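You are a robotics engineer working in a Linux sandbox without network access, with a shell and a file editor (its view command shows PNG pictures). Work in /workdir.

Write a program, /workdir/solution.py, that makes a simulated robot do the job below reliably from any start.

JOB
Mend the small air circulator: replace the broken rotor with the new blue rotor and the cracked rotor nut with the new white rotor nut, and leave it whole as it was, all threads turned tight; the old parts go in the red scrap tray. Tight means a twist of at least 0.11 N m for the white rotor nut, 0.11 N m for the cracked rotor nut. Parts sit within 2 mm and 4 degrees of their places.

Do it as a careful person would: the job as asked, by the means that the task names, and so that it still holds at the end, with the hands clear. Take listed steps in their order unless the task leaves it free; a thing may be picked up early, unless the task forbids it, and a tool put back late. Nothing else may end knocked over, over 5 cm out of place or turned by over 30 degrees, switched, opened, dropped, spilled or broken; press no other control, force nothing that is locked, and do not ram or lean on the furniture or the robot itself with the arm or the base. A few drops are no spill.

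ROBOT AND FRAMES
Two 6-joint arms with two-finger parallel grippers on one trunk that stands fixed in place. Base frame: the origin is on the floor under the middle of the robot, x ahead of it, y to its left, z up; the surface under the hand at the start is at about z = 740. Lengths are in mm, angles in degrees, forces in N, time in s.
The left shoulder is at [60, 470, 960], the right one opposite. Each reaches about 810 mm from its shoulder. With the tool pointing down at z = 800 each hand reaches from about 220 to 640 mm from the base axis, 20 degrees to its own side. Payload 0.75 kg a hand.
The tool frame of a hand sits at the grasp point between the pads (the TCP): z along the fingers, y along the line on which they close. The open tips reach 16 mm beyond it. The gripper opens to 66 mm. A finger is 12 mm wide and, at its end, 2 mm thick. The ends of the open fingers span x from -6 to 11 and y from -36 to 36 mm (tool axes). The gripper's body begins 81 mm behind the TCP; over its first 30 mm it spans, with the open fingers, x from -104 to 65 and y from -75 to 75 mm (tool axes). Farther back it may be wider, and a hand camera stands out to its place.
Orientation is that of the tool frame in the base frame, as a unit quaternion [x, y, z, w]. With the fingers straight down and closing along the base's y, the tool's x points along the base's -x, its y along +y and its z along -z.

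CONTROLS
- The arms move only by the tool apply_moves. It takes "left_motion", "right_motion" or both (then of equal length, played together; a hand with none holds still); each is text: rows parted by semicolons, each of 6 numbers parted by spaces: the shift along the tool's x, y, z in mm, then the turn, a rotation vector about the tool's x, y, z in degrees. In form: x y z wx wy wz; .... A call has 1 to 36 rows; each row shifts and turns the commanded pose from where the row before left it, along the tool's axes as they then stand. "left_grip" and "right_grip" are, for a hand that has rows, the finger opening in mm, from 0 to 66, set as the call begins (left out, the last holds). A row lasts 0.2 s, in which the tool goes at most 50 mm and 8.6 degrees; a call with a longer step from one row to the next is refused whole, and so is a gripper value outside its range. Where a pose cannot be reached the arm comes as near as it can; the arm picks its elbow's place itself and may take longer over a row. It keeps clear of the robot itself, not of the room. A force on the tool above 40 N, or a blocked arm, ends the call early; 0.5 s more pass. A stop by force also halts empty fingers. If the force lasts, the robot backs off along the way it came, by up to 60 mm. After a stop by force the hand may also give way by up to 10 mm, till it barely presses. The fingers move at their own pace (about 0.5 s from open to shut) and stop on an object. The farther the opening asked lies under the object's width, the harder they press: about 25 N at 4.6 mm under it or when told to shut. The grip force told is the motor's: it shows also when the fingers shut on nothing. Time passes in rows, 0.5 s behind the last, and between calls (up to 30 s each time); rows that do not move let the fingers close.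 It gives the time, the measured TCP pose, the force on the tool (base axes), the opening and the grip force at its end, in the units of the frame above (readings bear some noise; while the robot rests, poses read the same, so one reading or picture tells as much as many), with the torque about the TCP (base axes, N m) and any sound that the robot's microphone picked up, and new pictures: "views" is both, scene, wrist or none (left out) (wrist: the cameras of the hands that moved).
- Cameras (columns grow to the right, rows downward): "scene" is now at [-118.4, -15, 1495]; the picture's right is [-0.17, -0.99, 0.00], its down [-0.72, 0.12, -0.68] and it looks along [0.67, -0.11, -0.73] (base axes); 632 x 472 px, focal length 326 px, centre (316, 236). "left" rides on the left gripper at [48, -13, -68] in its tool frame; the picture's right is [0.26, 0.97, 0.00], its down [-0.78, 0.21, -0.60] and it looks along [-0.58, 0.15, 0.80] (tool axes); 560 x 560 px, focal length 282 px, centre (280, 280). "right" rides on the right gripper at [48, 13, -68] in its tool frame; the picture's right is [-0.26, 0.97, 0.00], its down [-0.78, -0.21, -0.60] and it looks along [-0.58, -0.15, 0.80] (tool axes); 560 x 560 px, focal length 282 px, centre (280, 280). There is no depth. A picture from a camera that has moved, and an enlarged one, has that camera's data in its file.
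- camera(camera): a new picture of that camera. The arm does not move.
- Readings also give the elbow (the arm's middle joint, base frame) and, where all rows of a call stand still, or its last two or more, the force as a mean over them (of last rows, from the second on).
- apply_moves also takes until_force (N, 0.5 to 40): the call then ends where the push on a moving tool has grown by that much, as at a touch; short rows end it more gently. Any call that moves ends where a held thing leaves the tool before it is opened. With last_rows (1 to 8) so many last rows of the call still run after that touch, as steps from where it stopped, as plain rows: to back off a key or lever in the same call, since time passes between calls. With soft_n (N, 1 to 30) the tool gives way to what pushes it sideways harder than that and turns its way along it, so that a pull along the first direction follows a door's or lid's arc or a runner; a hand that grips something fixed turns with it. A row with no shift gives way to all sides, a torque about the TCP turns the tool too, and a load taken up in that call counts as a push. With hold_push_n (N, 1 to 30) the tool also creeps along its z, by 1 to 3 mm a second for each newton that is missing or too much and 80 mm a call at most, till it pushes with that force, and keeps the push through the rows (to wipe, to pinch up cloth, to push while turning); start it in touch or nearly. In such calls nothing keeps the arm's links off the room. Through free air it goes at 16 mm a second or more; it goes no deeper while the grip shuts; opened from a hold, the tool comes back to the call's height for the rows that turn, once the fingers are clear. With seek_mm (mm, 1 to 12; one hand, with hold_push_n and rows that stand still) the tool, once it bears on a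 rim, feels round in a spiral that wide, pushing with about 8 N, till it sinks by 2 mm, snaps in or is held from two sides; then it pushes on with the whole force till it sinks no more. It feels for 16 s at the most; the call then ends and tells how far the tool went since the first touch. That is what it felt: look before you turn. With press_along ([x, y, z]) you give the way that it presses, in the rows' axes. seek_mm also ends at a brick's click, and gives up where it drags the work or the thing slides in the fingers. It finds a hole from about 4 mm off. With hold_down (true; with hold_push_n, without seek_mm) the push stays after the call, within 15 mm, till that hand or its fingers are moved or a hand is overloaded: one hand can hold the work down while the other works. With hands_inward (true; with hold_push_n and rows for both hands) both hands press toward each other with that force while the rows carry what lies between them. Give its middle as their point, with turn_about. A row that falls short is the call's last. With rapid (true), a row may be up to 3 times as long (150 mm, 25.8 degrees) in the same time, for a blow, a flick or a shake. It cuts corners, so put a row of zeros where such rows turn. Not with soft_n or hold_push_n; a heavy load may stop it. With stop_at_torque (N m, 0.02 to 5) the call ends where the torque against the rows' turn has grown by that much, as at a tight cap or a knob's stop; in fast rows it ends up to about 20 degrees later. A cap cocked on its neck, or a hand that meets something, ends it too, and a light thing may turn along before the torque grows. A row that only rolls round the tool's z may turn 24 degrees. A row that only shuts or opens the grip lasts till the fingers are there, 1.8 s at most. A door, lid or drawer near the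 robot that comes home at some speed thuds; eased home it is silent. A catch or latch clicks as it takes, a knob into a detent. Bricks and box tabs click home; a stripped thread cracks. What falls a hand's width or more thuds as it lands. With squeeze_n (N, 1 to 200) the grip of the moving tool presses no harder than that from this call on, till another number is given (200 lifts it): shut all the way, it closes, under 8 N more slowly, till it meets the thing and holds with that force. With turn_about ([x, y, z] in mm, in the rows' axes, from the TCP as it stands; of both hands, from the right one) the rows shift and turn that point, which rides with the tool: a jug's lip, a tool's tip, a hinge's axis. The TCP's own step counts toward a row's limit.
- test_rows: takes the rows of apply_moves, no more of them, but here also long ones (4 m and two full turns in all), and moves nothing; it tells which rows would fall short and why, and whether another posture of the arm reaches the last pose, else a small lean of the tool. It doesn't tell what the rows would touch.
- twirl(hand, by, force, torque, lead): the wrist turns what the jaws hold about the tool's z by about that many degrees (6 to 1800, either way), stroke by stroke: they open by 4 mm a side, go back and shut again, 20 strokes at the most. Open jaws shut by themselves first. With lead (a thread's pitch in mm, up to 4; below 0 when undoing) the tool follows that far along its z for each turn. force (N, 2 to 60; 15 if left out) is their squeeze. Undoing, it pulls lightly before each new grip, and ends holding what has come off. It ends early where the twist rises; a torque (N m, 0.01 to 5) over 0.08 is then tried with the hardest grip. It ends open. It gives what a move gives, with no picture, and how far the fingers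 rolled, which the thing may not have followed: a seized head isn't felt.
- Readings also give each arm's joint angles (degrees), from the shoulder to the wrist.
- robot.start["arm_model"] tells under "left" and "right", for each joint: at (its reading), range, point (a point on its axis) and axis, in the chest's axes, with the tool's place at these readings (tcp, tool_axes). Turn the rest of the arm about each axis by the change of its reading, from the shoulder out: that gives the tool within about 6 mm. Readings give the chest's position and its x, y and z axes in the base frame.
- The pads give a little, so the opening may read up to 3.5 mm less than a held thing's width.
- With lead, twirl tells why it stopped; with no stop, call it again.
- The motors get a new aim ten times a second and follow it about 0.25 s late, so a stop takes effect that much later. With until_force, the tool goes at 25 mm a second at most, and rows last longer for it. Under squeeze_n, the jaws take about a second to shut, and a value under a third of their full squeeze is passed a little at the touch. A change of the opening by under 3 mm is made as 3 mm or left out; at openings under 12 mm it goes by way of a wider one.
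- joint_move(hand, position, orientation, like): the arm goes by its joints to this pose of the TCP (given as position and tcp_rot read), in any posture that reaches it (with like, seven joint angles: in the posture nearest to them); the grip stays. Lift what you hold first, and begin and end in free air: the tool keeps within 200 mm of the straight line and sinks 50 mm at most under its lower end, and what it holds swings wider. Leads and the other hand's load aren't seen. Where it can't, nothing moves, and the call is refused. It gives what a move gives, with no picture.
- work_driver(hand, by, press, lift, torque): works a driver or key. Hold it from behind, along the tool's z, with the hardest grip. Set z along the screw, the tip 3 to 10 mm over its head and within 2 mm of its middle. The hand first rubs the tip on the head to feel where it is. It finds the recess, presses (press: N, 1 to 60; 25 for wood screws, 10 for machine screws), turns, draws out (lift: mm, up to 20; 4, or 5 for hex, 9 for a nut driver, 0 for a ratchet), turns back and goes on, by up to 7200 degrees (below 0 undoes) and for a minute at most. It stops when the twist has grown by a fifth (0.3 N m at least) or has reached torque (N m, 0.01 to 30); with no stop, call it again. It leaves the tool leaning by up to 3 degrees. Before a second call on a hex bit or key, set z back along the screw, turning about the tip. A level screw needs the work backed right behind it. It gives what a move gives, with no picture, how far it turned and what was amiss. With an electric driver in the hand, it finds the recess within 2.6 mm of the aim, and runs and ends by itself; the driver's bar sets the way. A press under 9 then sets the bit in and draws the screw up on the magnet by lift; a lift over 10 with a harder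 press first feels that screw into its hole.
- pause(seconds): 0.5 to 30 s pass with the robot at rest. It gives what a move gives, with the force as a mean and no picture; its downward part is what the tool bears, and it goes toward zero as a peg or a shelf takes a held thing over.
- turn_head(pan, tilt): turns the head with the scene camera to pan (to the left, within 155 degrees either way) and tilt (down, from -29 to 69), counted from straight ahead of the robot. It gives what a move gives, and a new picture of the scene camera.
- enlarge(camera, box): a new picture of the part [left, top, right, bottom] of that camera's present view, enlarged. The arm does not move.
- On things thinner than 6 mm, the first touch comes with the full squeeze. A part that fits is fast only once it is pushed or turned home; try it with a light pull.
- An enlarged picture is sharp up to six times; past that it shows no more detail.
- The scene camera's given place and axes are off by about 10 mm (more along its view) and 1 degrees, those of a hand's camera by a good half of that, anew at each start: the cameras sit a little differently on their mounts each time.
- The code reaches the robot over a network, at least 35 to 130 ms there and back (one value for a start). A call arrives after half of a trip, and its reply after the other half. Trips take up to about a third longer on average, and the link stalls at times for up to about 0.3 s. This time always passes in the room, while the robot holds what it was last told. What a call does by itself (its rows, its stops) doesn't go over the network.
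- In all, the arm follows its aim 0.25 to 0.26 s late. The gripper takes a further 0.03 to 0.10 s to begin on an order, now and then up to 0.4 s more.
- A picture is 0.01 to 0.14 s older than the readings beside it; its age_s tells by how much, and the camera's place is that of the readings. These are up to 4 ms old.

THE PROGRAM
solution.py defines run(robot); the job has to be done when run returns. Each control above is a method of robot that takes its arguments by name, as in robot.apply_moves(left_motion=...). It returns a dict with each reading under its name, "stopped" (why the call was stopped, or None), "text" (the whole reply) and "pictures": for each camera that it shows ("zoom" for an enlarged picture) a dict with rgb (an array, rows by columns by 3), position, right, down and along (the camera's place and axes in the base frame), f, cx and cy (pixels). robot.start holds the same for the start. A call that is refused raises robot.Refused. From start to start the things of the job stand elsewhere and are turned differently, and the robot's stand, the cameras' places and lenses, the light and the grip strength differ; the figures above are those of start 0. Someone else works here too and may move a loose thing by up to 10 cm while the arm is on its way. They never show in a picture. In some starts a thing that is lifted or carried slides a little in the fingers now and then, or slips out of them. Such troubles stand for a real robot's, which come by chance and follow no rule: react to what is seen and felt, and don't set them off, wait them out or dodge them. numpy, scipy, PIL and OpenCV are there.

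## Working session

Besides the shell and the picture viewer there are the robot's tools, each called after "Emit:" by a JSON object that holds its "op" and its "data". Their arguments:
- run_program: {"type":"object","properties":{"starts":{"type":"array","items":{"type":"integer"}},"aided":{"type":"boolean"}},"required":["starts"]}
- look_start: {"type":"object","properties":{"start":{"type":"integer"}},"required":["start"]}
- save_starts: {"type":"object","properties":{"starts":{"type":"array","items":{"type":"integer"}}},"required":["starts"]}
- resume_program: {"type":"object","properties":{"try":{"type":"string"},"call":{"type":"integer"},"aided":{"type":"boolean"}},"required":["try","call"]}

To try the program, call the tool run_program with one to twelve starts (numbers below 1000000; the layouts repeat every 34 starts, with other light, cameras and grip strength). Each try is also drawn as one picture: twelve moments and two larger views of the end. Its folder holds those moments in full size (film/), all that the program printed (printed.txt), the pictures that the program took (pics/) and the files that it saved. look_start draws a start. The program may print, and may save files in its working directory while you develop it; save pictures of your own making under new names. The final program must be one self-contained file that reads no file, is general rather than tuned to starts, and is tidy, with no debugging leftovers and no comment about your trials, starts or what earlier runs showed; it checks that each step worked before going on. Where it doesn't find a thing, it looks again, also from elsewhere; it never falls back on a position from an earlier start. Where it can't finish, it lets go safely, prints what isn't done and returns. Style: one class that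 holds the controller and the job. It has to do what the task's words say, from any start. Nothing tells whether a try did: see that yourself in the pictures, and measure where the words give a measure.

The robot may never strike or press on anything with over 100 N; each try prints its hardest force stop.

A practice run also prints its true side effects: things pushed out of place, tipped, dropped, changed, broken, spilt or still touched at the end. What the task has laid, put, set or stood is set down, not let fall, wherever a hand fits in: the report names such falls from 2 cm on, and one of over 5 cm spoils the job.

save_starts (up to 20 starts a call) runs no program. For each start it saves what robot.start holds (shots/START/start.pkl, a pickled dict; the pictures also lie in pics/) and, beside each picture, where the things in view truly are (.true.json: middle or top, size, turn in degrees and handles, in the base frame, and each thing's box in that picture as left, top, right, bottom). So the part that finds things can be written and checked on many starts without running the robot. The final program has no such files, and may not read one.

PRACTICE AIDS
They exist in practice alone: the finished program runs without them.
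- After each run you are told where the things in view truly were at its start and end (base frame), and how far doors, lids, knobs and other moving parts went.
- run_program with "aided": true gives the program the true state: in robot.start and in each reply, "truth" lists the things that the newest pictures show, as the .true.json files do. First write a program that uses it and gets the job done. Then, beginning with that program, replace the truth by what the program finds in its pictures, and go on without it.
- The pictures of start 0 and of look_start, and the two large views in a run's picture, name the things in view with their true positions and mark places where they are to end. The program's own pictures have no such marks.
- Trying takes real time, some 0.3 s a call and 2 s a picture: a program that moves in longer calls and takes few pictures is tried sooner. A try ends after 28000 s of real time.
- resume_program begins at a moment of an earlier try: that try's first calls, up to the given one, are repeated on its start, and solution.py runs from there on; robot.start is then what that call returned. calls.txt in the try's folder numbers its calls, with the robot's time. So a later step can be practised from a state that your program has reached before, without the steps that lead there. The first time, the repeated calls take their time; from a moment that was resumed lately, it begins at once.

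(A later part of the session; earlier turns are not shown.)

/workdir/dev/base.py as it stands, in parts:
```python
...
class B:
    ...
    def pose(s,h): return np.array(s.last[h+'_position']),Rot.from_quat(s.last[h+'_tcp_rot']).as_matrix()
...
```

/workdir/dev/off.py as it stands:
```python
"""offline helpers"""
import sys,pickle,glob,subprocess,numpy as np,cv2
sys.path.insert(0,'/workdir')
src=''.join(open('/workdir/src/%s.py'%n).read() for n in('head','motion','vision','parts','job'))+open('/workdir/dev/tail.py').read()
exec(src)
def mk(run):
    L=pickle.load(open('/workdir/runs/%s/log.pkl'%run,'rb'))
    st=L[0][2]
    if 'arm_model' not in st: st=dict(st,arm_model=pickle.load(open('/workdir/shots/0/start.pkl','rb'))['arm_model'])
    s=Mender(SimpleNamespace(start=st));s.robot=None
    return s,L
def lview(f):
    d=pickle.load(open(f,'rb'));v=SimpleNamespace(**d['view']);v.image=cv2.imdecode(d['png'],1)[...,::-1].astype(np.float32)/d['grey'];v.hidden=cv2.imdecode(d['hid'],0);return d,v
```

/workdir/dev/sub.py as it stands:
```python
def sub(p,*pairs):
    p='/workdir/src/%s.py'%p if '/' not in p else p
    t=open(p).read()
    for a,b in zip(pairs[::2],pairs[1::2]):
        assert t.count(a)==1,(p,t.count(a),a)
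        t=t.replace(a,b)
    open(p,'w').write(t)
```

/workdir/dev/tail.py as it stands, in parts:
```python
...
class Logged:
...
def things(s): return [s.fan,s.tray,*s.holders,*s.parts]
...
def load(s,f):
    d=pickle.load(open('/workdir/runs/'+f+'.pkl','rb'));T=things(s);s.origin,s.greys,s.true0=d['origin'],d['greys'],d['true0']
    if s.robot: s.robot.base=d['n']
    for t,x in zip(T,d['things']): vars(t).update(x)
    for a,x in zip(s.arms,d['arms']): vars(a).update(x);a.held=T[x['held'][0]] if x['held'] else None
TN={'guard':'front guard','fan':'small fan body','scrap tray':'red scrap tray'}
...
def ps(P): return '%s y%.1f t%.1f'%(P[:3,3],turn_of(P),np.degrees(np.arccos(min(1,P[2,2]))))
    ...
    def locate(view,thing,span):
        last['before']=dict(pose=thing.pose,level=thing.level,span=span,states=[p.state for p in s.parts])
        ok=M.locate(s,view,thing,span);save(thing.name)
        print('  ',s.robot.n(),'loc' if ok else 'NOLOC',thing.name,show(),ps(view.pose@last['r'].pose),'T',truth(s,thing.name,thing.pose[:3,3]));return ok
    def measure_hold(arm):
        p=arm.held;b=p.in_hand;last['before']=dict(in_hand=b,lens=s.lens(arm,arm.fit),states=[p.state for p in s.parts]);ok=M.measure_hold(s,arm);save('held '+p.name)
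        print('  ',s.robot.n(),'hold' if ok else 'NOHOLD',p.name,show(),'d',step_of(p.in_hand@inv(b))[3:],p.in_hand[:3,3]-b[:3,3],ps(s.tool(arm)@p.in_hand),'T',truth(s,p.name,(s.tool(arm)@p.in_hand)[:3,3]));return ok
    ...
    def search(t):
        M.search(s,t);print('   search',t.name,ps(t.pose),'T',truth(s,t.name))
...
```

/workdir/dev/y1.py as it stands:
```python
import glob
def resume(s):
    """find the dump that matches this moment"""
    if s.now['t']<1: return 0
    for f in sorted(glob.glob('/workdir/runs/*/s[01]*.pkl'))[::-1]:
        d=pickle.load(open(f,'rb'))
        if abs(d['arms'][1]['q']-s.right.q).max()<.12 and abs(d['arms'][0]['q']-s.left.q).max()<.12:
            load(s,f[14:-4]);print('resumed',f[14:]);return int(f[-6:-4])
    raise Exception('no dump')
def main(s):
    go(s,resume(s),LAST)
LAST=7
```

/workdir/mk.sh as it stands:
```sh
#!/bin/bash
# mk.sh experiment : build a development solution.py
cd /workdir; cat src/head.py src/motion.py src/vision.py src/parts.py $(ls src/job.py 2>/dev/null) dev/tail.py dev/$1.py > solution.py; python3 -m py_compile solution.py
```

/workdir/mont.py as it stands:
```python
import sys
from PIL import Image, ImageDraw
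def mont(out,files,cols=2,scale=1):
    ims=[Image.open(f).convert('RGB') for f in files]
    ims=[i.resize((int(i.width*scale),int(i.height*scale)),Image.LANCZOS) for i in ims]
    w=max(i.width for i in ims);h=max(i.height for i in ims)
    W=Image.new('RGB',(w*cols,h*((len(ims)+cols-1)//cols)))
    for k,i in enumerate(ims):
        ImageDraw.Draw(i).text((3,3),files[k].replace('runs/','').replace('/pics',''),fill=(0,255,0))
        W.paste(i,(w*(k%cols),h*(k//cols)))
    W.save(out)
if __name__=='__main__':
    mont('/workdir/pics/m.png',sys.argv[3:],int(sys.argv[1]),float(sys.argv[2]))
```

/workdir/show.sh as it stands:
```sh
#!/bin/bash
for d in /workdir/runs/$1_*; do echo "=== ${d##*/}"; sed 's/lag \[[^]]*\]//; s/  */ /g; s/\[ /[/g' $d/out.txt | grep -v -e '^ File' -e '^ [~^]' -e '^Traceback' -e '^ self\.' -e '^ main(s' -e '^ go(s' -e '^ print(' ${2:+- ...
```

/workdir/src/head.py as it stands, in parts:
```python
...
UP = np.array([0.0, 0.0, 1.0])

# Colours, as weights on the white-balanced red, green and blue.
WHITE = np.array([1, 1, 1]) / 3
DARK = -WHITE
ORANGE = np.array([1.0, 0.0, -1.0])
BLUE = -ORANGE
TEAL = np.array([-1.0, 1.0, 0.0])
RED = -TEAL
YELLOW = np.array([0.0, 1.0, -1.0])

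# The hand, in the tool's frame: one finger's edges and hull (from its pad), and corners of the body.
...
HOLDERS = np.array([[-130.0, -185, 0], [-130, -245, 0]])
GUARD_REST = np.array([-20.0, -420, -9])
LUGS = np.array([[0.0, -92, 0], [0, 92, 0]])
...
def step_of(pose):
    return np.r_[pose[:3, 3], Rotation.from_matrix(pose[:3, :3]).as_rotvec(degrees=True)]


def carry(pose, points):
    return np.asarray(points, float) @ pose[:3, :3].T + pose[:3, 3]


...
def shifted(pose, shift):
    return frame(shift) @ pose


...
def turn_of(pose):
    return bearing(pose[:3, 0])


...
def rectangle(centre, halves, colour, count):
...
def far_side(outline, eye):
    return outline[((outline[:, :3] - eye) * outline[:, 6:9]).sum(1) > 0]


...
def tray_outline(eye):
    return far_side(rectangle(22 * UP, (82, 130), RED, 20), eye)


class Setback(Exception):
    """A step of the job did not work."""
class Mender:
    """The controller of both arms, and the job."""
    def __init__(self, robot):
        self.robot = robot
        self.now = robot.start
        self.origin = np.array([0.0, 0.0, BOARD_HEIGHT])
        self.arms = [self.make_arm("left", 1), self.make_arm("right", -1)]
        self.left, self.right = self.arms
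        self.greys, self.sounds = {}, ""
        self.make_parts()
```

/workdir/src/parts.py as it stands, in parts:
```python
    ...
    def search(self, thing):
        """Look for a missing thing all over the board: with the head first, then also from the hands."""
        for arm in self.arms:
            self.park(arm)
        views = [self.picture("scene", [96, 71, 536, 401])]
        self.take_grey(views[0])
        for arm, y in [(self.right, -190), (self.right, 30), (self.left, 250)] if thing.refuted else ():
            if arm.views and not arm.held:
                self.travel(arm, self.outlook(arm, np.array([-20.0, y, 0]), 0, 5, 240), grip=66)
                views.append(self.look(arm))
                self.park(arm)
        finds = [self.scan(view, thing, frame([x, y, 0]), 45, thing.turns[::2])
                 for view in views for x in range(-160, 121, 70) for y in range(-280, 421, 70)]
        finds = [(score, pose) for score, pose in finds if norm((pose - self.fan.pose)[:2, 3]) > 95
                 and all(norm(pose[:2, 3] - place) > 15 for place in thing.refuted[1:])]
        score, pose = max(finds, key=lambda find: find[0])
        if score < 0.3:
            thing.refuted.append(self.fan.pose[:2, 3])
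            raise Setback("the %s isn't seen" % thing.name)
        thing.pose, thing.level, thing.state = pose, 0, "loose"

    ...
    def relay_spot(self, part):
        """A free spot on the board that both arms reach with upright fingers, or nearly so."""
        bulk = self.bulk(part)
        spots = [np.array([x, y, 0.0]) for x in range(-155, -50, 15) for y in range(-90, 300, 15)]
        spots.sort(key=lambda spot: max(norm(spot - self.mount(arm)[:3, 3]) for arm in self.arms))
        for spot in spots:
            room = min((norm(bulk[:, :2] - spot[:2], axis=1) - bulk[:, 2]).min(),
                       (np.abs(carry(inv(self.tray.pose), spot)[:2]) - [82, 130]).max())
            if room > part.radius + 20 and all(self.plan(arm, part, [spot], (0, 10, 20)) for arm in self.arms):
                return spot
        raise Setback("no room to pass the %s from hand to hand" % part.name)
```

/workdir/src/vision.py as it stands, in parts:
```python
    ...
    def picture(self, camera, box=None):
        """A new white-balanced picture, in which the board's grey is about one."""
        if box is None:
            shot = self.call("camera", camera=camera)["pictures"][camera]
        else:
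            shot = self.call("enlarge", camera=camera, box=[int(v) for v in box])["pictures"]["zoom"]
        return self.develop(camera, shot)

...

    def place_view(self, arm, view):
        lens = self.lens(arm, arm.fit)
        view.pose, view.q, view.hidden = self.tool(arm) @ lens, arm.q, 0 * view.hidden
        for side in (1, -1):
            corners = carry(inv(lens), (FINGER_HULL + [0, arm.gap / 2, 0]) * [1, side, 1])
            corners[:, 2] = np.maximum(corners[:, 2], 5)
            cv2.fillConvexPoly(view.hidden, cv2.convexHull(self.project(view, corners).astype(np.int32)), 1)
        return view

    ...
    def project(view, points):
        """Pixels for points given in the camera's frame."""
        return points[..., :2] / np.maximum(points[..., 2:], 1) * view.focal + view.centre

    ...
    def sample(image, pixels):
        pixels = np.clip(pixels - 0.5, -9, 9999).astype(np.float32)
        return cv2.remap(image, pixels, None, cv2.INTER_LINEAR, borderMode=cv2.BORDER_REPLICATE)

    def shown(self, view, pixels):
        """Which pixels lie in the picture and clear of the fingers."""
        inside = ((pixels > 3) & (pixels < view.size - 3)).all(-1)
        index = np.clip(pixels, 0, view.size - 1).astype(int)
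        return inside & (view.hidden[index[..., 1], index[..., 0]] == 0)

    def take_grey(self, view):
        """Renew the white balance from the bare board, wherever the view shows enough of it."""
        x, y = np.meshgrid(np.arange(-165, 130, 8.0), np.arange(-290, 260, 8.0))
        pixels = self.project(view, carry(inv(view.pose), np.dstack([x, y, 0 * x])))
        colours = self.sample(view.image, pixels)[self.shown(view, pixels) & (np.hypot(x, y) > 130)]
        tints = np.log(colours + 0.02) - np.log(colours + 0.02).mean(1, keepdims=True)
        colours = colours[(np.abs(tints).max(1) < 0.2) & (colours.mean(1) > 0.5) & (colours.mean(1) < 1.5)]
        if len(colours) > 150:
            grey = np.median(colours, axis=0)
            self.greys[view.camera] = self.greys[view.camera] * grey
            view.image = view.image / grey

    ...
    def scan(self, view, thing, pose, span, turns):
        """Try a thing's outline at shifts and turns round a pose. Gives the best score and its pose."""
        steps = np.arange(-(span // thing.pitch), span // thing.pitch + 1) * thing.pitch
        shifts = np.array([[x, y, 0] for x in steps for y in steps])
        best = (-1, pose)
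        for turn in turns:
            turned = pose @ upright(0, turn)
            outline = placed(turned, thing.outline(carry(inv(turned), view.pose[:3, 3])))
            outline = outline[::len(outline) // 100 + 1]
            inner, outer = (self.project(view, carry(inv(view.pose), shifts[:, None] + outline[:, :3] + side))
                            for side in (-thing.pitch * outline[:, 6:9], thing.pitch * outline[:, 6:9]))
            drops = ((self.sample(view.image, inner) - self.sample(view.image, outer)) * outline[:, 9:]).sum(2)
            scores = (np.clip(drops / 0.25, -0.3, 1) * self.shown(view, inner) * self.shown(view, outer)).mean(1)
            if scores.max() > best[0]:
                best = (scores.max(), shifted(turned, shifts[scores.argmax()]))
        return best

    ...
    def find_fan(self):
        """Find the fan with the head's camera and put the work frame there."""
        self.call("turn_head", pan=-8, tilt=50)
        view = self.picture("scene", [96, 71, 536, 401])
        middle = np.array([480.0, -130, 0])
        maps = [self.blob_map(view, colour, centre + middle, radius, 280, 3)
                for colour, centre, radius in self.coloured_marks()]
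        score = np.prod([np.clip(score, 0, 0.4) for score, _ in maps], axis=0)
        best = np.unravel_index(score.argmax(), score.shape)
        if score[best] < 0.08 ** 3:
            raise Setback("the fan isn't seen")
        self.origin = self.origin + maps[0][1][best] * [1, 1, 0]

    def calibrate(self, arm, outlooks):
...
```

```bash
cd /workdir && ./show.sh 037
```

```text
=== 037_start7
resumed 036_start7/s01.pkl
## 1 drawing the first guard pin
 45 approach right guard pin hd 0 lean 0
 48 loc fan h38 s1.00 o0 [-0.2 -0.1 -0.3] y0.1 t0.0 T [0, 0, 0] y0 t0
 49 loc guard pin h37 s1.00 o0 [-0.3 -92.1 92.9] y0.1 t0.0 T [0, -92, 93] y0 t0
 52 creep [-0.4 -92.9 108.1] 8 err [-1.5 -0.1 0.2] Fz 9.2
 shut 53 pt [-1.6 -91.9 108.3] F [-3.7 -2.8 9.9] Mz 0.04 gap 14.9
 SOUND 54 pop
 54 creep [-1.9 -93. 109.3] 0 err [0.1 0.8 0.6] Fz -0.6
 59 hold guard pin h22 s0.61 o1 d [-0.1 4.8 0. ] [0.9 -0.2 1.4] [-131.6 -246.7 25.9] y34.6 t5.1 T [-131, -246, 26] y35 t2
 60 loc pin holder h46 s0.85 o0 [-130.2 -245.1 0.1] y0.0 t0.0 T 
 72 creep [-130.2 -245.1 11.1] 0 err [-0.1 -0.7 0. ] Fz 1.3
 73 creep [-130.2 -245.1 7.1] 0 err [0. -0.3 -0.1] Fz 1.8
 74 hold guard pin h21 s0.62 o1 d [0.1 -2.7 -0. ] [-1.3 -0.1 0.7] [-129. -244.6 6.5] y36.3 t2.7 T [-130, -245, 6] y36 t5
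 75 creep [-130.2 -245.1 3.1] 0 err [1.4 0.6 0.6] Fz 2.2
== dump s02 call 77 t 132.2
## 2 drawing the second guard pin
 77 approach right guard pin hd 39 lean 25
 81 loc fan h53 s0.91 o2 [-1.6 -0.9 0.4] y-0.0 t0.3 T [0, 0, 0] y0 t0
 82 loc guard pin h47 s0.73 o1 [0.1 91.9 93.7] y-0.0 t0.0 T [0, 92, 93] y0 t0
 87 creep [0.2 91.2 112.4] 8 err [-0.8 -0. 0.8] Fz 10.1
 shut 88 pt [-1.1 91.7 113.3] F [-2.4 -4. 10.8] Mz 0.01 gap 15.6
 89 creep [-0.6 91.1 114.3] 0 err [-0.4 0.1 -0.7] Fz -0.4
 90 creep [-0.6 91.1 114.3] -3 err [0.4 0.6 -0.7] Fz 1.0
 91 creep [-0.6 91.1 114.3] -6 err [0.5 0.5 -0.6] Fz -5.0
 SOUND 92 pop
 92 creep [-0.6 91.1 114.3] -9 err [5.5 1.5 8.4] Fz -1.9
 97 hold guard pin h53 s0.93 o6 d [0.1 -2.3 -0.1] [-4. -0.1 3.9] [-125.3 -184.1 24.5] y-11.6 t2.2 T [-125, -184, 23] y-10 t1
 98 loc pin holder h64 s1.00 o0 [-129.9 -184.9 0.5] y0.0 t0.0 T 
 110 creep [-129.9 -184.9 11.5] 0 err [0.7 -0.2 0.3] Fz 1.5
 111 creep [-129.9 -184.9 7.5] 0 err [1.8 0.8 3.3] Fz 8.5
 114 hold guard pin h49 s0.89 o2 d [0.1 3.8 -0.1] [1.3 -0.1 -0.5] [-131.3 -186.9 27.6] y-11.6 t4.2 T [-131, -186, 26] y-10 t6
 115 loc pin holder h64 s1.00 o0 [-129.7 -185.1 0.2] y0.0 t0.0 T 
 127 creep [-129.7 -185.1 11.2] 0 err [-0. -0.2 0.4] Fz 0.9
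 128 creep [-129.7 -185.1 7.2] 0 err [0.4 0.1 0.9] Fz 0.7
 129 NOHOLD guard pin h26 s0.46 o0 d [-0. 0. -0.] [0. 0. 0.] [-129.2 -185. 8. ] y-9.7 t0.4 T [-130, -185, 6] y-8 t2
 130 creep [-129.7 -185.1 3.2] 0 err [0.1 0.1 1. ] Fz 1.2
== dump s03 call 132 t 189.9
## 3 lifting off the guard
 132 approach right guard hd -0 lean 10
 135 loc fan h101 s0.93 o1 [1.9 1.4 -0.5] y-2.5 t0.2 T [1, 0, 0] y-2 t0
 136 loc guard h36 s1.00 o0 [1.4 1.5 93.6] y-2.5 t0.0 T [1, 2, 94] y-2 t0
 shut 138 pt [1.3 1.5 131.3] F [-1.6 -1.9 5.9] Mz -0.06 gap 40.8
 143 hold guard h87 s0.74 o0 d [0.1 0.1 0.1] [0.1 0. 0.4] [-18.9 -420.6 20.7] y-2.5 t0.4 T [-19, -421, 20] y-2 t0
== dump s04 call 146 t 215.1
real time 129 cpu 2
```

```bash
cd /workdir && python3 mont.py 3 0.7 runs/037_start7/o_*held*.jpg && sed -i 's/^LAST=4/LAST=7/' dev/y1.py && ./mk.sh y1
```

```text
(no output)
```

View /workdir/pics/m.png

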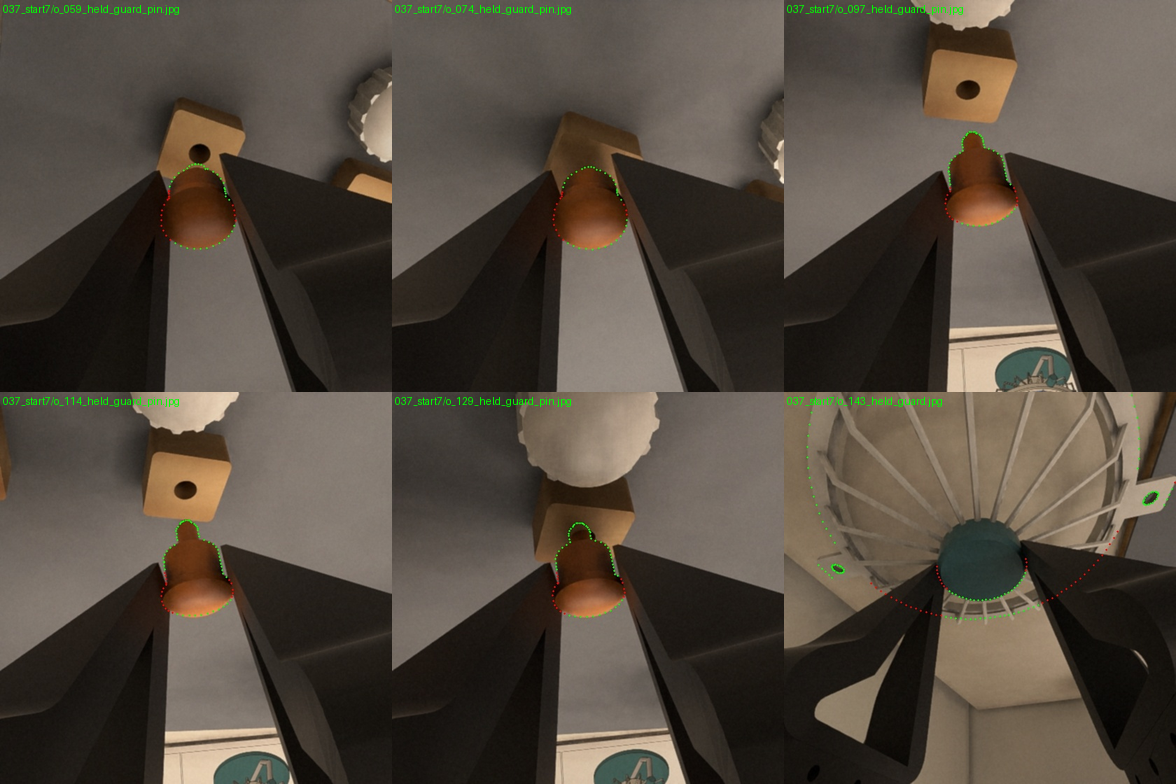

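Emit:
{"op": "resume_program", "data": {"try": "runs/037_start7", "call": 146, "aided": true}}

```text
start 7: the program ran to its end; ended at 222 s after 4 calls; force stops 0; side effects: none; picture: runs/038_start7/film.png
truly, at the start (base frame, mm): blue rotor middle [520.0, 139.0, 763.0], turned -90.0 degrees; front guard middle [470.0, -35.0, 864.0], turned -90.0 degrees; white rotor nut middle [310.0, -227.0, 758.0], turned 81.0 degrees; guard pin middle [470.0, 57.0, 854.0], turned -90.0 degrees; guard pin middle [470.0, -127.0, 854.0], turned -90.0 degrees; broken rotor middle [463.0, -38.0, 835.0], turned -90.0 degrees; cracked rotor nut middle [470.0, -35.0, 858.0], turned -90.0 degrees; red scrap tray top [450.0, 319.0, 753.0], turned -90.0 degrees; small fan body middle [470.0, -35.0, 804.0], turned -90.0 degrees; fan parts board middle [450.0, 30.0, 750.0], turned -90.0 degrees; red scrap tray middle [450.0, 319.0, 760.0], turned -90.0 degrees
truly, at the end (base frame, mm): blue rotor middle [520.0, 139.0, 763.0], turned -90.0 degrees; front guard middle [451.0, -457.0, 761.0], turned -92.0 degrees; white rotor nut middle [310.0, -227.0, 758.0], turned 81.0 degrees; broken rotor middle [464.0, -37.0, 835.0], turned -93.0 degrees; cracked rotor nut middle [471.0, -35.0, 858.0], turned -92.0 degrees; red scrap tray top [450.0, 319.0, 753.0], turned -90.0 degrees; small fan body middle [471.0, -35.0, 804.0], turned -92.0 degrees; fan parts board middle [450.0, 30.0, 750.0], turned -90.0 degrees; small air circulator leaflet middle [767.0, -82.0, 873.0], turned -81.0 degrees; red scrap tray middle [450.0, 319.0, 760.0], turned -90.0 degrees
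```

```bash
cd /workdir && ./show.sh 038
```

```text
=== 038_start7
resumed 037_start7/s04.pkl
## 4 unscrewing the cracked nut
 146 approach right cracked rotor nut hd 36 lean 12
 149 loc fan h94 s0.86 o1 [0.4 0.1 -0. ] y-2.4 t0.1 T [1, 0, 0] y-2 t0
 150 NOLOC cracked rotor nut h17 s0.25 o0 [-2. 2.3 100. ] y-2.4 t0.0 T [1, 0, 100] y-2 t0
 if self.wrench(nut, 22, push) < 10:
 raise Setback("the %s isn't seen on the fan" % part.name)
<run_path>.Setback: the cracked rotor nut isn't seen on the fan
real time 5 cpu 1
```

```bash
cd /workdir && python3 mont.py 2 1 runs/038_start7/o_*.jpg
```

```text
(no output)
```

View /workdir/pics/m.png

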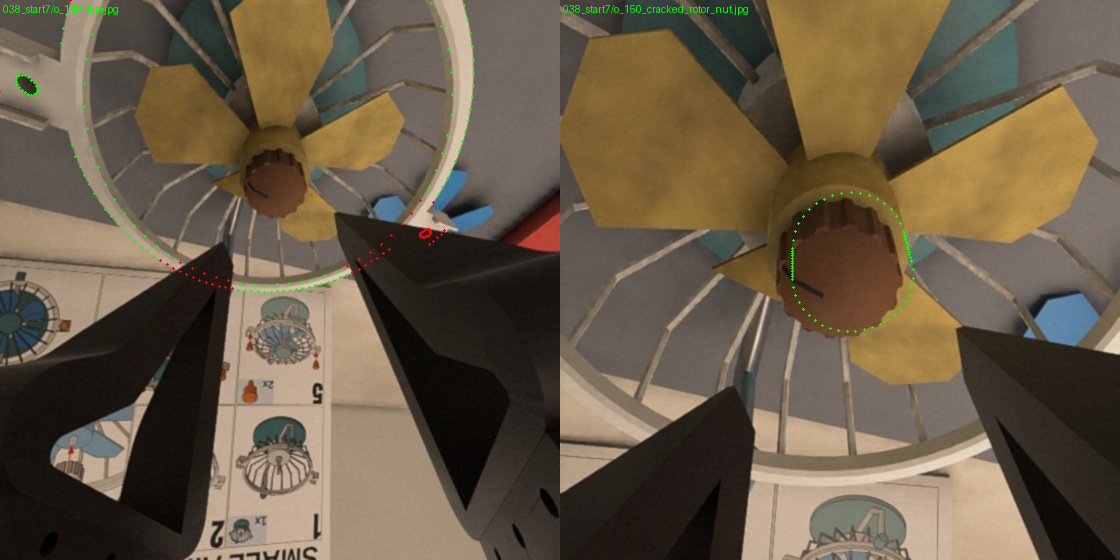

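```bash
cd /workdir && python3 - <<'E'
exec(open('/workdir/dev/sub.py').read())
sub('head','''# Colours, as weights on the white-balanced red, green and blue.
WHITE = np.array([1, 1, 1]) / 3
DARK = -WHITE
ORANGE = np.array([1.0, 0.0, -1.0])
BLUE = -ORANGE
TEAL = np.array([-1.0, 1.0, 0.0])
RED = -TEAL
YELLOW = np.array([0.0, 1.0, -1.0])
''','''# Colours, as weights on the white-balanced red, green and blue, and on the redness regardless of shade.
WHITE = np.array([1, 1, 1, 0]) / 3
DARK = -WHITE
ORANGE = np.array([1.0, 0, -1, 0])
BLUE = -ORANGE
TEAL = np.array([-1.0, 1, 0, 0])
YELLOW = np.array([0, 1.0, -1, 0])
RED = np.array([0, 0, 0, 1.0])
''')
sub('vision','''        return cv2.remap(image, pixels, None, cv2.INTER_LINEAR, borderMode=cv2.BORDER_REPLICATE)
''','''        colours = cv2.remap(image, pixels, None, cv2.INTER_LINEAR, borderMode=cv2.BORDER_REPLICATE)
        return np.dstack([colours, np.log((colours[..., 0] + 0.08) / (colours[..., 1] + 0.08))])
''','[self.shown(view, pixels) & (np.hypot(x, y) > 130)]','[self.shown(view, pixels) & (np.hypot(x, y) > 130), :3]')
E
cat > dev/rep.py <<'E'
"""replay saved locate/hold views: rep.py glob [tag filter] ; writes pics/r_*.jpg"""
exec(open('/workdir/dev/off.py').read())
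import os
for f in glob.glob('/workdir/pics/r_*.jpg'): os.remove(f)
cache={}
for f in sorted(glob.glob('/workdir/runs/'+sys.argv[1]+'/o_*.pkl')):
    d,v=lview(f);tag=d['tag'];b=d['before']
    if tag=='cal' or len(sys.argv)>2 and sys.argv[2] not in tag: continue
    run=f.split('/')[-2];n=int(f[-7:-4]) if f[-8]=='_' else int(f[-8:-4])
    if run not in cache:
        s,L=mk(run);dumps=sorted(glob.glob('/workdir/runs/*_%s/s[01]*.pkl'%run.split('_')[1]));load(s,[x for x in dumps if x.split('/')[-2]<=run][-1][14:-4]);cache={run:s}
    s=cache[run];last={}
    def match(view,relative,shape,*a,**k):
        r=Mender.match(s,view,relative,shape,*a,**k);last.update(r=r,shape=shape);return r
    s.match=match
    for p,x in zip(s.parts,b['states']): p.state=x
    a=s.left if v.camera=='left' else s.right
    if tag.startswith('held'):
        p=[t for t in s.parts if t.name==tag[5:] and t.state=='held'][0];a.held=p;p.in_hand=b['in_hand'];s.look=lambda *x:v;s.lens=lambda *x:b['lens'];ok=s.measure_hold(a);del s.lens
        res='%s %s'%(step_of(p.in_hand@inv(b['in_hand']))[3:],p.in_hand[:3,3]-b['in_hand'][:3,3])
    else:
        p=[t for t in things(s) if t.name==tag][0];p.pose,p.level=b['pose'],b['level'];ok=s.locate(v,p,b['span']);res=ps(v.pose@last['r'].pose)
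    r=last['r'];print(run,n,tag,'ok' if ok else 'NO','h%d s%.2f o%.0f'%(r.hits,r.share,r.odds),res)
    im=cv2.imdecode(d['png'],1)
    for u in s.project(v,carry(r.pose,last['shape'](inv(r.pose)[:3,3])[:,:3])):
        if abs(u).max()<2000: cv2.circle(im,(int(u[0]),int(u[1])),1,(0,255,0) if s.shown(v,u) else (0,0,255),-1)
    cv2.imwrite('/workdir/pics/r_%s_%03d.jpg'%(run,n),im)
E
python3 dev/rep.py '03[78]*' n | grep -v ' fan '
```

```text
037_start7 49 guard pin ok h37 s1.00 o0 [ -0.3 -92.1  93.2] y0.1 t0.0
037_start7 59 held guard pin ok h30 s1.00 o1 [ 0.2 -0.1  0. ] [-0.3 -0.3  1.2]
037_start7 60 pin holder ok h46 s0.85 o0 [-130.2 -245.1    0.1] y-0.0 t0.0
037_start7 74 held guard pin ok h30 s0.88 o1 [ 0.3 -2.7 -0. ] [-1.  -0.2  0.2]
037_start7 82 guard pin ok h47 s0.73 o1 [ 0.1 91.9 93.8] y-0.0 t0.0
037_start7 97 held guard pin ok h54 s0.95 o7 [ 0.1 -2.2 -0.1] [-4.2 -0.1  4.2]
037_start7 98 pin holder ok h64 s1.00 o0 [-129.9 -184.9    0.5] y0.0 t0.0
037_start7 114 held guard pin ok h49 s0.89 o2 [ 0.1  4.1 -0. ] [ 1.1 -0.2 -0.2]
037_start7 115 pin holder ok h64 s1.00 o0 [-129.7 -185.1    0.2] y0.0 t0.0
037_start7 129 held guard pin ok h37 s0.66 o4 [-0.3 -5.5  0.3] [-1.9 -0.   1.5]
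038_start7 150 cracked rotor nut ok h45 s0.67 o2 [ -0.5  -0.1 101.1] y-2.4 t0.0
```

```bash
cd /workdir && ./mk.sh y1
```

```text
(no output)
```

Emit:
{"op": "resume_program", "data": {"try": "runs/037_start7", "call": 146, "aided": true}}

```text
start 7: the program ran to its end; ended at 426 s after 139 calls; force stops 0; side effects: sf rotor worn is still touched; picture: runs/039_start7/film.png
truly, at the start (base frame, mm): blue rotor middle [520.0, 139.0, 763.0], turned -90.0 degrees; front guard middle [470.0, -35.0, 864.0], turned -90.0 degrees; white rotor nut middle [310.0, -227.0, 758.0], turned 81.0 degrees; guard pin middle [470.0, 57.0, 854.0], turned -90.0 degrees; guard pin middle [470.0, -127.0, 854.0], turned -90.0 degrees; broken rotor middle [463.0, -38.0, 835.0], turned -90.0 degrees; cracked rotor nut middle [470.0, -35.0, 858.0], turned -90.0 degrees; red scrap tray top [450.0, 319.0, 753.0], turned -90.0 degrees; small fan body middle [470.0, -35.0, 804.0], turned -90.0 degrees; fan parts board middle [450.0, 30.0, 750.0], turned -90.0 degrees; red scrap tray middle [450.0, 319.0, 760.0], turned -90.0 degrees
truly, at the end (base frame, mm): blue rotor middle [520.0, 139.0, 763.0], turned -90.0 degrees; front guard middle [451.0, -457.0, 761.0], turned -92.0 degrees; white rotor nut middle [310.0, -227.0, 758.0], turned 81.0 degrees; guard pin middle [340.0, -220.0, 762.0], turned -98.0 degrees; guard pin middle [341.0, -280.0, 762.0], turned -53.0 degrees; broken rotor middle [324.0, 482.0, 974.0], turned -78.0 degrees; cracked rotor nut middle [557.0, 318.0, 762.0], turned -147.0 degrees; red scrap tray top [450.0, 319.0, 753.0], turned -90.0 degrees; red scrap tray middle [450.0, 319.0, 760.0], turned -90.0 degrees
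```

```bash
cd /workdir && ./show.sh 039
```

```text
=== 039_start7
resumed 037_start7/s04.pkl
## 4 unscrewing the cracked nut
 146 approach right cracked rotor nut hd 36 lean 12
 149 loc fan h95 s0.87 o1 [0.4 0.1 -0. ] y-2.4 t0.1 T [1, 0, 0] y-2 t0
 150 loc cracked rotor nut h49 s0.73 o2 [-0.5 -0.2 101.2] y-2.4 t0.0 T [1, 0, 100] y-2 t0
 twist 22 10 proud 0.0 153 pt [-0.4 -0.8 112.8] F [-2.7 -3.7 6.4] Mz -0.16 gap 24.7 
 156 loc fan h82 s0.77 o0 [0.7 0.2 0. ] y3.9 t0.1 T [1, 0, 0] y-2 t0
 156 approach right cracked rotor nut hd -18 lean 12
 158 loc fan h111 s0.87 o0 [0.7 0.1 0.2] y-2.4 t0.1 T [1, 0, 0] y-2 t0
 159 loc cracked rotor nut h51 s0.74 o1 [0.2 0.7 100.9] y-2.4 t0.0 T [1, 0, 100] y19 t0
 twist 130 0 proud 0.0 165 pt [0.6 0.4 109.8] F [-7.1 -5.9 0. ] Mz -0.06 gap 24.7 
 twist 130 0 proud 0.4 169 pt [0.3 2.4 115.2] F [0.8 1.2 6.1] Mz -0.05 gap 24.0 
 twist 130 0 proud 0.7 173 pt [0.4 1.6 115.6] F [-6.6 -5.6 0.2] Mz -0.08 gap 23.5 
 twist 130 0 proud 1.1 177 pt [0.2 1.8 115.7] F [-8.2 -6.1 0.5] Mz -0.07 gap 23.8 
 twist 130 0 proud 1.4 181 pt [0.3 1.7 115.8] F [-7.5 -6.7 0.4] Mz -0.05 gap 24.2 
 twist 130 0 proud 1.8 185 pt [0.5 1.7 116.8] F [-8.5 -7.4 -0.3] Mz -0.07 gap 24.5 
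 twist 130 0 proud 2.2 189 pt [0.5 1.3 116.5] F [-6.5 -6.9 0.5] Mz -0.11 gap 25.0 
 twist 130 0 proud 2.5 193 pt [0.8 1.3 117.2] F [-6.5 -6.2 -0.6] Mz -0.10 gap 25.0 
 twist 130 0 proud 2.9 197 pt [0.4 2.1 117.4] F [-6.3 -5.3 0. ] Mz -0.09 gap 25.0 
 twist 130 0 proud 3.2 201 pt [0.9 1.2 117.3] F [-5.8 -6.2 0. ] Mz -0.08 gap 24.5 
 twist 130 0 proud 3.6 205 pt [1. 1.2 118.3] F [-7.8 -6.8 0. ] Mz -0.10 gap 23.8 
 twist 130 0 proud 4.0 209 pt [0.5 1.6 117.7] F [-7.4 -6.1 0.5] Mz -0.07 gap 23.8 
 twist 130 0 proud 4.3 213 pt [0.6 1.8 118.2] F [-6.2 -4.5 -0.4] Mz -0.07 gap 24.0 
 twist 130 0 proud 4.7 217 pt [0.9 1.4 119. ] F [-6.7 -6.5 -0.7] Mz -0.09 gap 24.5 
 twist 130 0 proud 5.1 221 pt [0.9 0.9 118.6] F [-5.8 -4.6 0.5] Mz -0.05 gap 24.7 
 twist 130 0 proud 5.4 225 pt [0.8 1.4 119.1] F [-5.8 -5.5 -1.4] Mz -0.07 gap 25.2 
 twist 130 0 proud 5.8 229 pt [0.7 1.3 120.2] F [-7.7 -5.6 0.4] Mz -0.04 gap 25.0 
 twist 130 0 proud 6.1 233 pt [0.9 1. 119.7] F [-7.2 -6. 0.4] Mz -0.05 gap 25.0 
 twist 130 0 proud 6.1 237 pt [0.6 1.1 120. ] F [-6.4 -5.9 -0.1] Mz -0.03 gap 24.5 
== dump s05 call 239 t 350.9
## 5 putting the cracked nut in the tray
 243 hold cracked rotor nut h36 s0.78 o1 d [0.2 1.2 -0.1] [0.4 -0.4 1.2] [-153.9 32.4 30.4] y-66.8 t0.7 T [-154, 32, 31] y260 t1
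 248 approach left cracked rotor nut hd -62 lean 5
 251 loc cracked rotor nut h46 s0.70 o1 [-155.4 30.9 0.8] y-67.1 t0.0 T [-155, 31, 0] y259 t0
 shut 256 pt [-154.5 30.6 11.1] F [0. 1.3 -0.6] Mz -0.09 gap 25.0
 261 loc scrap tray h19 s0.63 o2 [13.7 354.1 -0.9] y-91.2 t0.0 T [-20, 354, 0] y0 t0
 265 NOHOLD cracked rotor nut h22 s0.43 o0 d [0. 0. 0.] [0. 0. 0.] [82.9 352.7 32.8] y-24.0 t0.1 T [86, 353, 34] y-57 t0
== dump s06 call 268 t 401.8
## 6 putting the broken rotor in the tray
 268 approach left broken rotor hd -51 lean 25
 272 loc fan h77 s0.90 o2 [2.2 0.7 -0.1] y-0.4 t0.4 T [2, 1, 0] y-2 t0
 273 loc broken rotor h97 s0.68 o1 [2.5 0.2 72.3] y11.6 t0.0 T [-6, 3, 72] y-39 t0
 shut 277 pt [2.8 -0.3 96.9] F [7.4 -6.6 -0.7] Mz 0.07 gap 30.2
 282 NOLOC scrap tray h12 s0.24 o1 [8. 332. 0.] y-8.9 t0.0 T [-20, 354, 0] y0 t0
 search scrap tray [-20. 350. 0.] y-90.0 t0.0 T [-20, 354, 0] y0 t0
 raise Setback("the scrap tray isn't where it was seen")
<run_path>.Setback: the scrap tray isn't where it was seen
real time 257 cpu 4
```

```bash
cd /workdir && ls runs/039_start7/pics | tail -3; python3 mont.py 3 0.75 runs/039_start7/o_{156,243,251,261,273}*.jpg $(ls runs/039_start7/pics/*zoom*.png | tail -1)
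```

```text
324_left.png
327_zoom.json
327_zoom.png
```

View /workdir/pics/m.png

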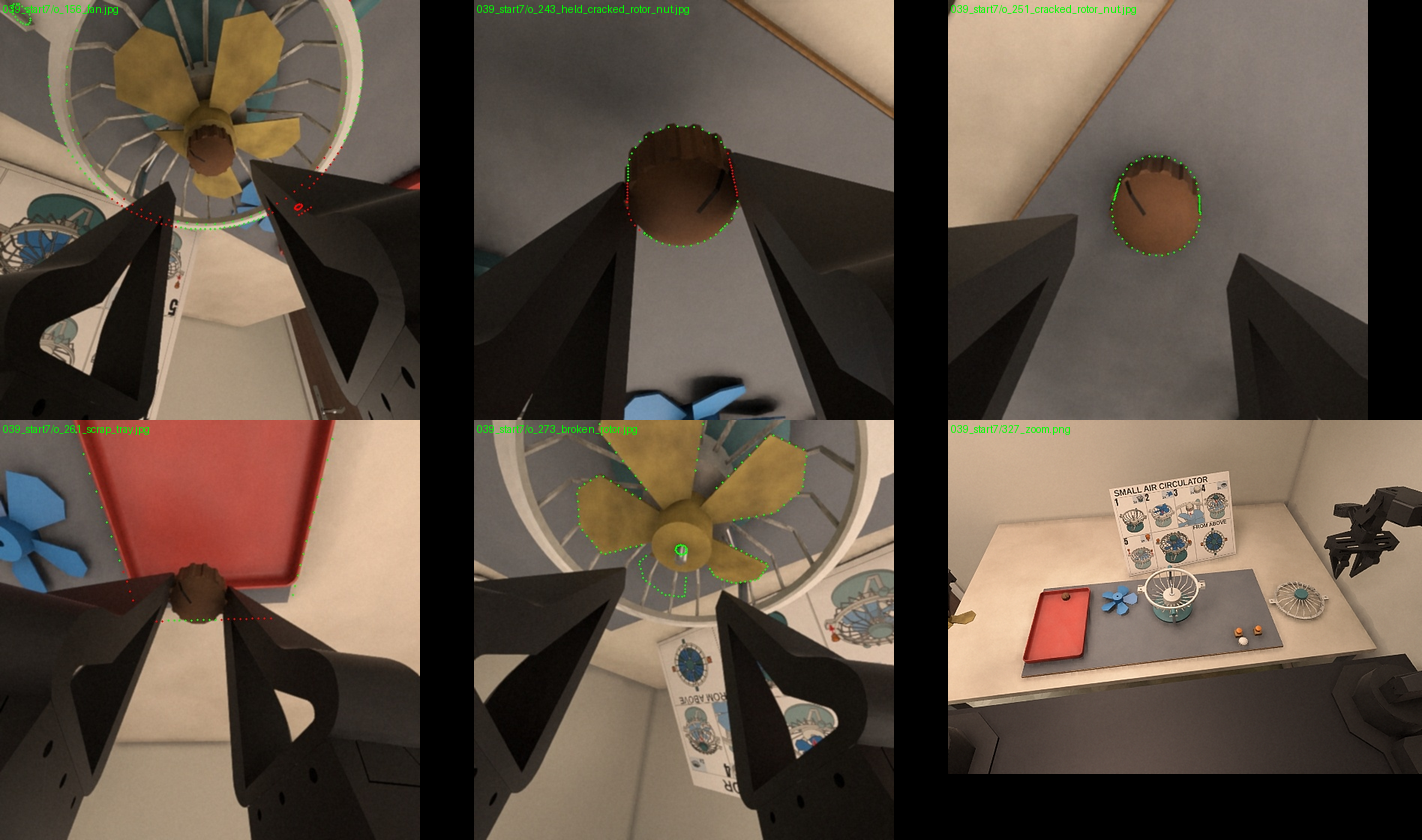

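```bash
cd /workdir && python3 - <<'E'
exec(open('/workdir/dev/sub.py').read())
sub('head','''    return far_side(rectangle(22 * UP, (82, 130), RED, 20), eye)
''','''    foot = rectangle(2 * UP, TRAY, RED, 20)
    return np.vstack([far_side(rectangle(22 * UP, TRAY, RED, 20), eye), foot[((foot[:, :3] - eye) * foot[:, 6:9]).sum(1) < 0]])
''','''GUARD_REST =''','''TRAY = (130, 82)
GUARD_REST =''','self.greys, self.sounds = {}, ""','self.greys, self.sounds, self.head_error = {}, "", np.eye(4)')
sub('vision','''    def place_view(self''','''    def overview(self):
        """A picture of the whole work place from the head's camera, with its calibrated pose."""
        view = self.picture("scene", [96, 71, 536, 401])
        view.pose = view.pose @ self.head_error
        self.take_grey(view)
        return view

    def place_view(self''',
'''        self.origin = self.origin + maps[0][1][best] * [1, 1, 0]
''','''        shift = maps[0][1][best] * [1, 1, 0]
        self.origin, view.pose = self.origin + shift, shifted(view.pose, -shift)
        result = self.match(view, inv(view.pose), self.scene_outline, [6, 6, 12, 1.2, 1.2, 1.2], 10)
        if result.share < 0.4:
            raise Setback("the fan's board isn't seen")
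        self.head_error = inv(result.pose @ view.pose)
''',
'''            if scores.max() > best[0]:
''','''            scores -= abs(turn) * 2e-4
            if scores.max() > best[0]:
''')
sub('parts','''        views = [self.picture("scene", [96, 71, 536, 401])]
        self.take_grey(views[0])
''','''        views = [self.overview()]
''','spot)[:2]) - [82, 130])','spot)[:2]) - TRAY)')
E
cat > dev/t_head.py <<'E'
exec(open('/workdir/dev/off.py').read())
import json
for k in map(int,sys.argv[1:]):
    st=pickle.load(open('/workdir/shots/%d/start.pkl'%k,'rb'));T=json.load(open(glob.glob('/workdir/shots/%d/pics/*scene.true.json'%k)[0]))
    s=Mender(SimpleNamespace(start=st));sh=st['pictures']['scene']
    z=632/440;shot=dict(sh,rgb=cv2.resize(sh['rgb'][71:401,96:536],(632,474),interpolation=cv2.INTER_CUBIC),f=sh['f']*z,cx=(sh['cx']-96)*z,cy=(sh['cy']-71)*z)
    s.call=lambda c,**kw:{'pictures':{'zoom':shot}};s.park=lambda a:None;last={}
    def match(view,relative,shape,*a,**k):
        r=Mender.match(s,view,relative,shape,*a,**k);last.update(r=r,shape=shape,v=view);return r
    s.match=match
    T=T['things'] if isinstance(T,dict) else T
    tr_=lambda n:[np.array(t['centre'][:2]) for t in T if t['name']==n and 'centre' in t]
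    try: s.find_fan()
    except Setback as e: print(k,e);continue
    o=(tr_('small fan body')+tr_('front guard'))[0];out='%d h%d s%.2f %s'%(k,last['r'].hits,last['r'].share,step_of(s.head_error))
    im=shot['rgb'][...,::-1].copy()
    def draw():
        for u in s.project(last['v'],carry(last['r'].pose,last['shape'](inv(last['r'].pose)[:3,3])[:,:3])): cv2.circle(im,(int(u[0]),int(u[1])),0,(0,255,0),-1)
    draw()
    for t in (s.new_nut,s.new_rotor,s.tray):
        try: s.search(t)
        except Setback as e: out+=' '+str(e);continue
        c=tr_(TN.get(t.name,t.name))
        if t is s.tray: c=[o+[-20,354]];ok=s.locate(s.overview(),t,20);draw();out+=' %s s%.2f y%.1f'%(ok,last['r'].share,turn_of(t.pose))
        out+=' | %s'%(t.pose[:2,3]+o-c[0] if c else 'hidden')
    print(out);cv2.imwrite('/workdir/pics/h_%d.png'%k,im)
E
python3 dev/t_head.py 0 1 2 4 7 8 11 17 20 26 30 31
```

```text
0 h402 s0.93 [  3.4  12.9 -15.    0.8  -0.4  -0.1] | [ 4. -2.] | [4. 2.] True s0.89 y-0.3 | [ 4.3 -3.5]
1 h394 s0.91 [-15.5  -0.4 -12.   -0.3   1.    0.8] | [ 3.5 -2.5] | [0. 0.] True s0.75 y-0.6 | [ 1.7 -3.2]
2 h385 s0.89 [-7.9 20.1 -9.2  1.   0.7 -0.5] | [2.5 1. ] | [0. 2.] True s0.95 y-0.3 | [ 4.3 -4.1]
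4 h373 s0.86 [-18.8  -4.8 -23.9  -0.6   1.3  -0.5] | [ 4.5 -3. ] | [0. 2.] True s0.94 y-0.3 | [ 4.9 -3.4]
7 h383 s0.89 [-0.3  2.4  7.4  0.1  0.1 -0.1] | [ 2.5 -3. ] | [0. 0.] True s0.85 y-0.1 | [ 5.5 -4.3]
8 h404 s0.94 [-9.4 -7.2 -5.2 -0.6  0.5 -0. ] | [ 5.5 -1. ] | [4. 2.] True s0.99 y-0.2 | [ 3.9 -3.8]
11 h410 s0.95 [ -3.3 -12.3  11.   -0.9   0.2   0.7] | [4.5 1. ] | [ 1. -5.] True s0.99 y-0.2 | [ 4.2 -4.4]
17 h401 s0.93 [-2.2 -3.3  9.5 -0.3  0.3  0.6] | [ 5.5 -2.5] | [0. 0.] True s0.84 y-0.4 | [ 4.8 -4.3]
20 h367 s0.85 [-10.2   6.1  23.1   0.8   1.    0.4] | [ 5.  -0.5] | [1. 1.] True s1.00 y-0.2 | [ 3.7 -3.2]
26 h364 s0.84 [ 7.   0.9 23.6 -0.4  0.1  0.1] | [60.  80.5] | [0. 0.] True s0.91 y-0.4 | [ 5.6 -4.3]
30 h355 s0.82 [ -7.   20.3 -41.4   0.4  -0.4  -0.9] | [ -1. 315.] | [-2. -1.] True s0.89 y-1.0 | [ 5.2 -4.3]
31 h363 s0.84 [-17.4   1.9  -5.   -0.1   1.   -0.2] | [1.5 0.5] | [ 3. -3.] True s0.93 y-0.4 | [ 4.5 -4.7]
```

```bash
cd /workdir && python3 - <<'E'
import cv2,numpy as np
a=[cv2.imread('pics/h_%d.png'%k) for k in (26,30)]
b=cv2.resize(cv2.imread('pics/h_8.png')[200:360,60:376],None,fx=4,fy=4,interpolation=cv2.INTER_CUBIC)
cv2.imwrite('pics/m.png',np.vstack([np.hstack(a)[60:400],b]))
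E
```

```text
(no output)
```

View /workdir/pics/m.png

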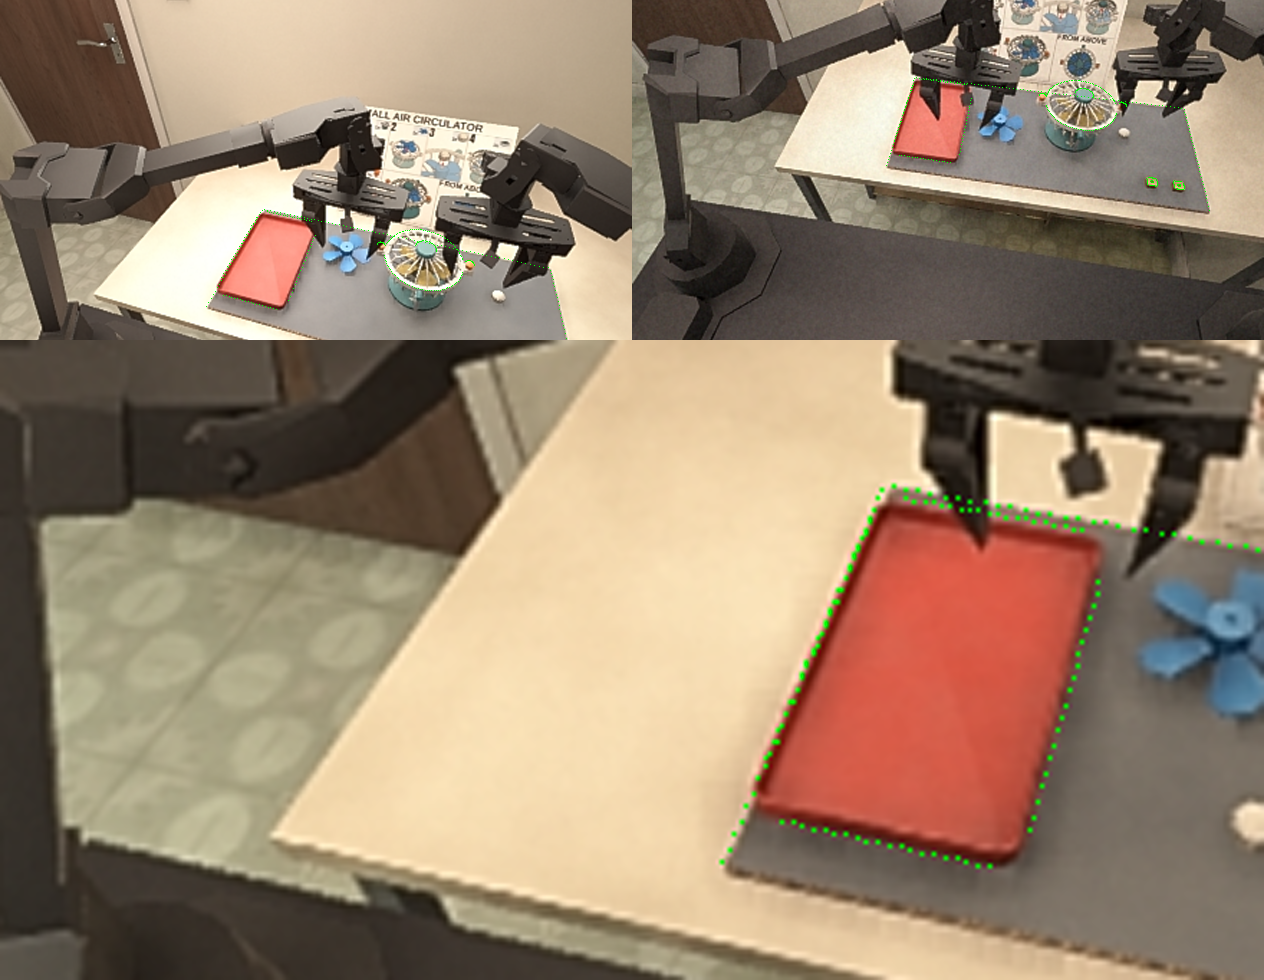

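```bash
cd /workdir && python3 - <<'E'
exec(open('/workdir/dev/sub.py').read())
sub('head','''    foot = rectangle(2 * UP, TRAY, RED, 20)
    return np.vstack([far_side(rectangle(22 * UP, TRAY, RED, 20), eye), foot[((foot[:, :3] - eye) * foot[:, 6:9]).sum(1) < 0]])
''','''    return rectangle(18 * UP, TRAY, RED, 20)
''','TRAY = (130, 82)','TRAY = (129, 80)')
E
python3 dev/t_head.py 0 1 2 4 7 8 11 17 | sed 's/.*True/True/'
```

```text
True s0.94 y-0.5 | [-4. -3.]
True s1.00 y-0.6 | [-1.9 -6.6]
True s0.99 y-0.5 | [-3.3 -3.9]
True s0.95 y-0.3 | [-3.2 -3.7]
True s0.97 y-0.8 | [-2.4 -6.9]
True s1.00 y-0.3 | [-2.8 -4.4]
True s1.00 y-0.4 | [-2.3 -5.1]
True s0.88 y-0.3 | [-4.5 -4.3]
```

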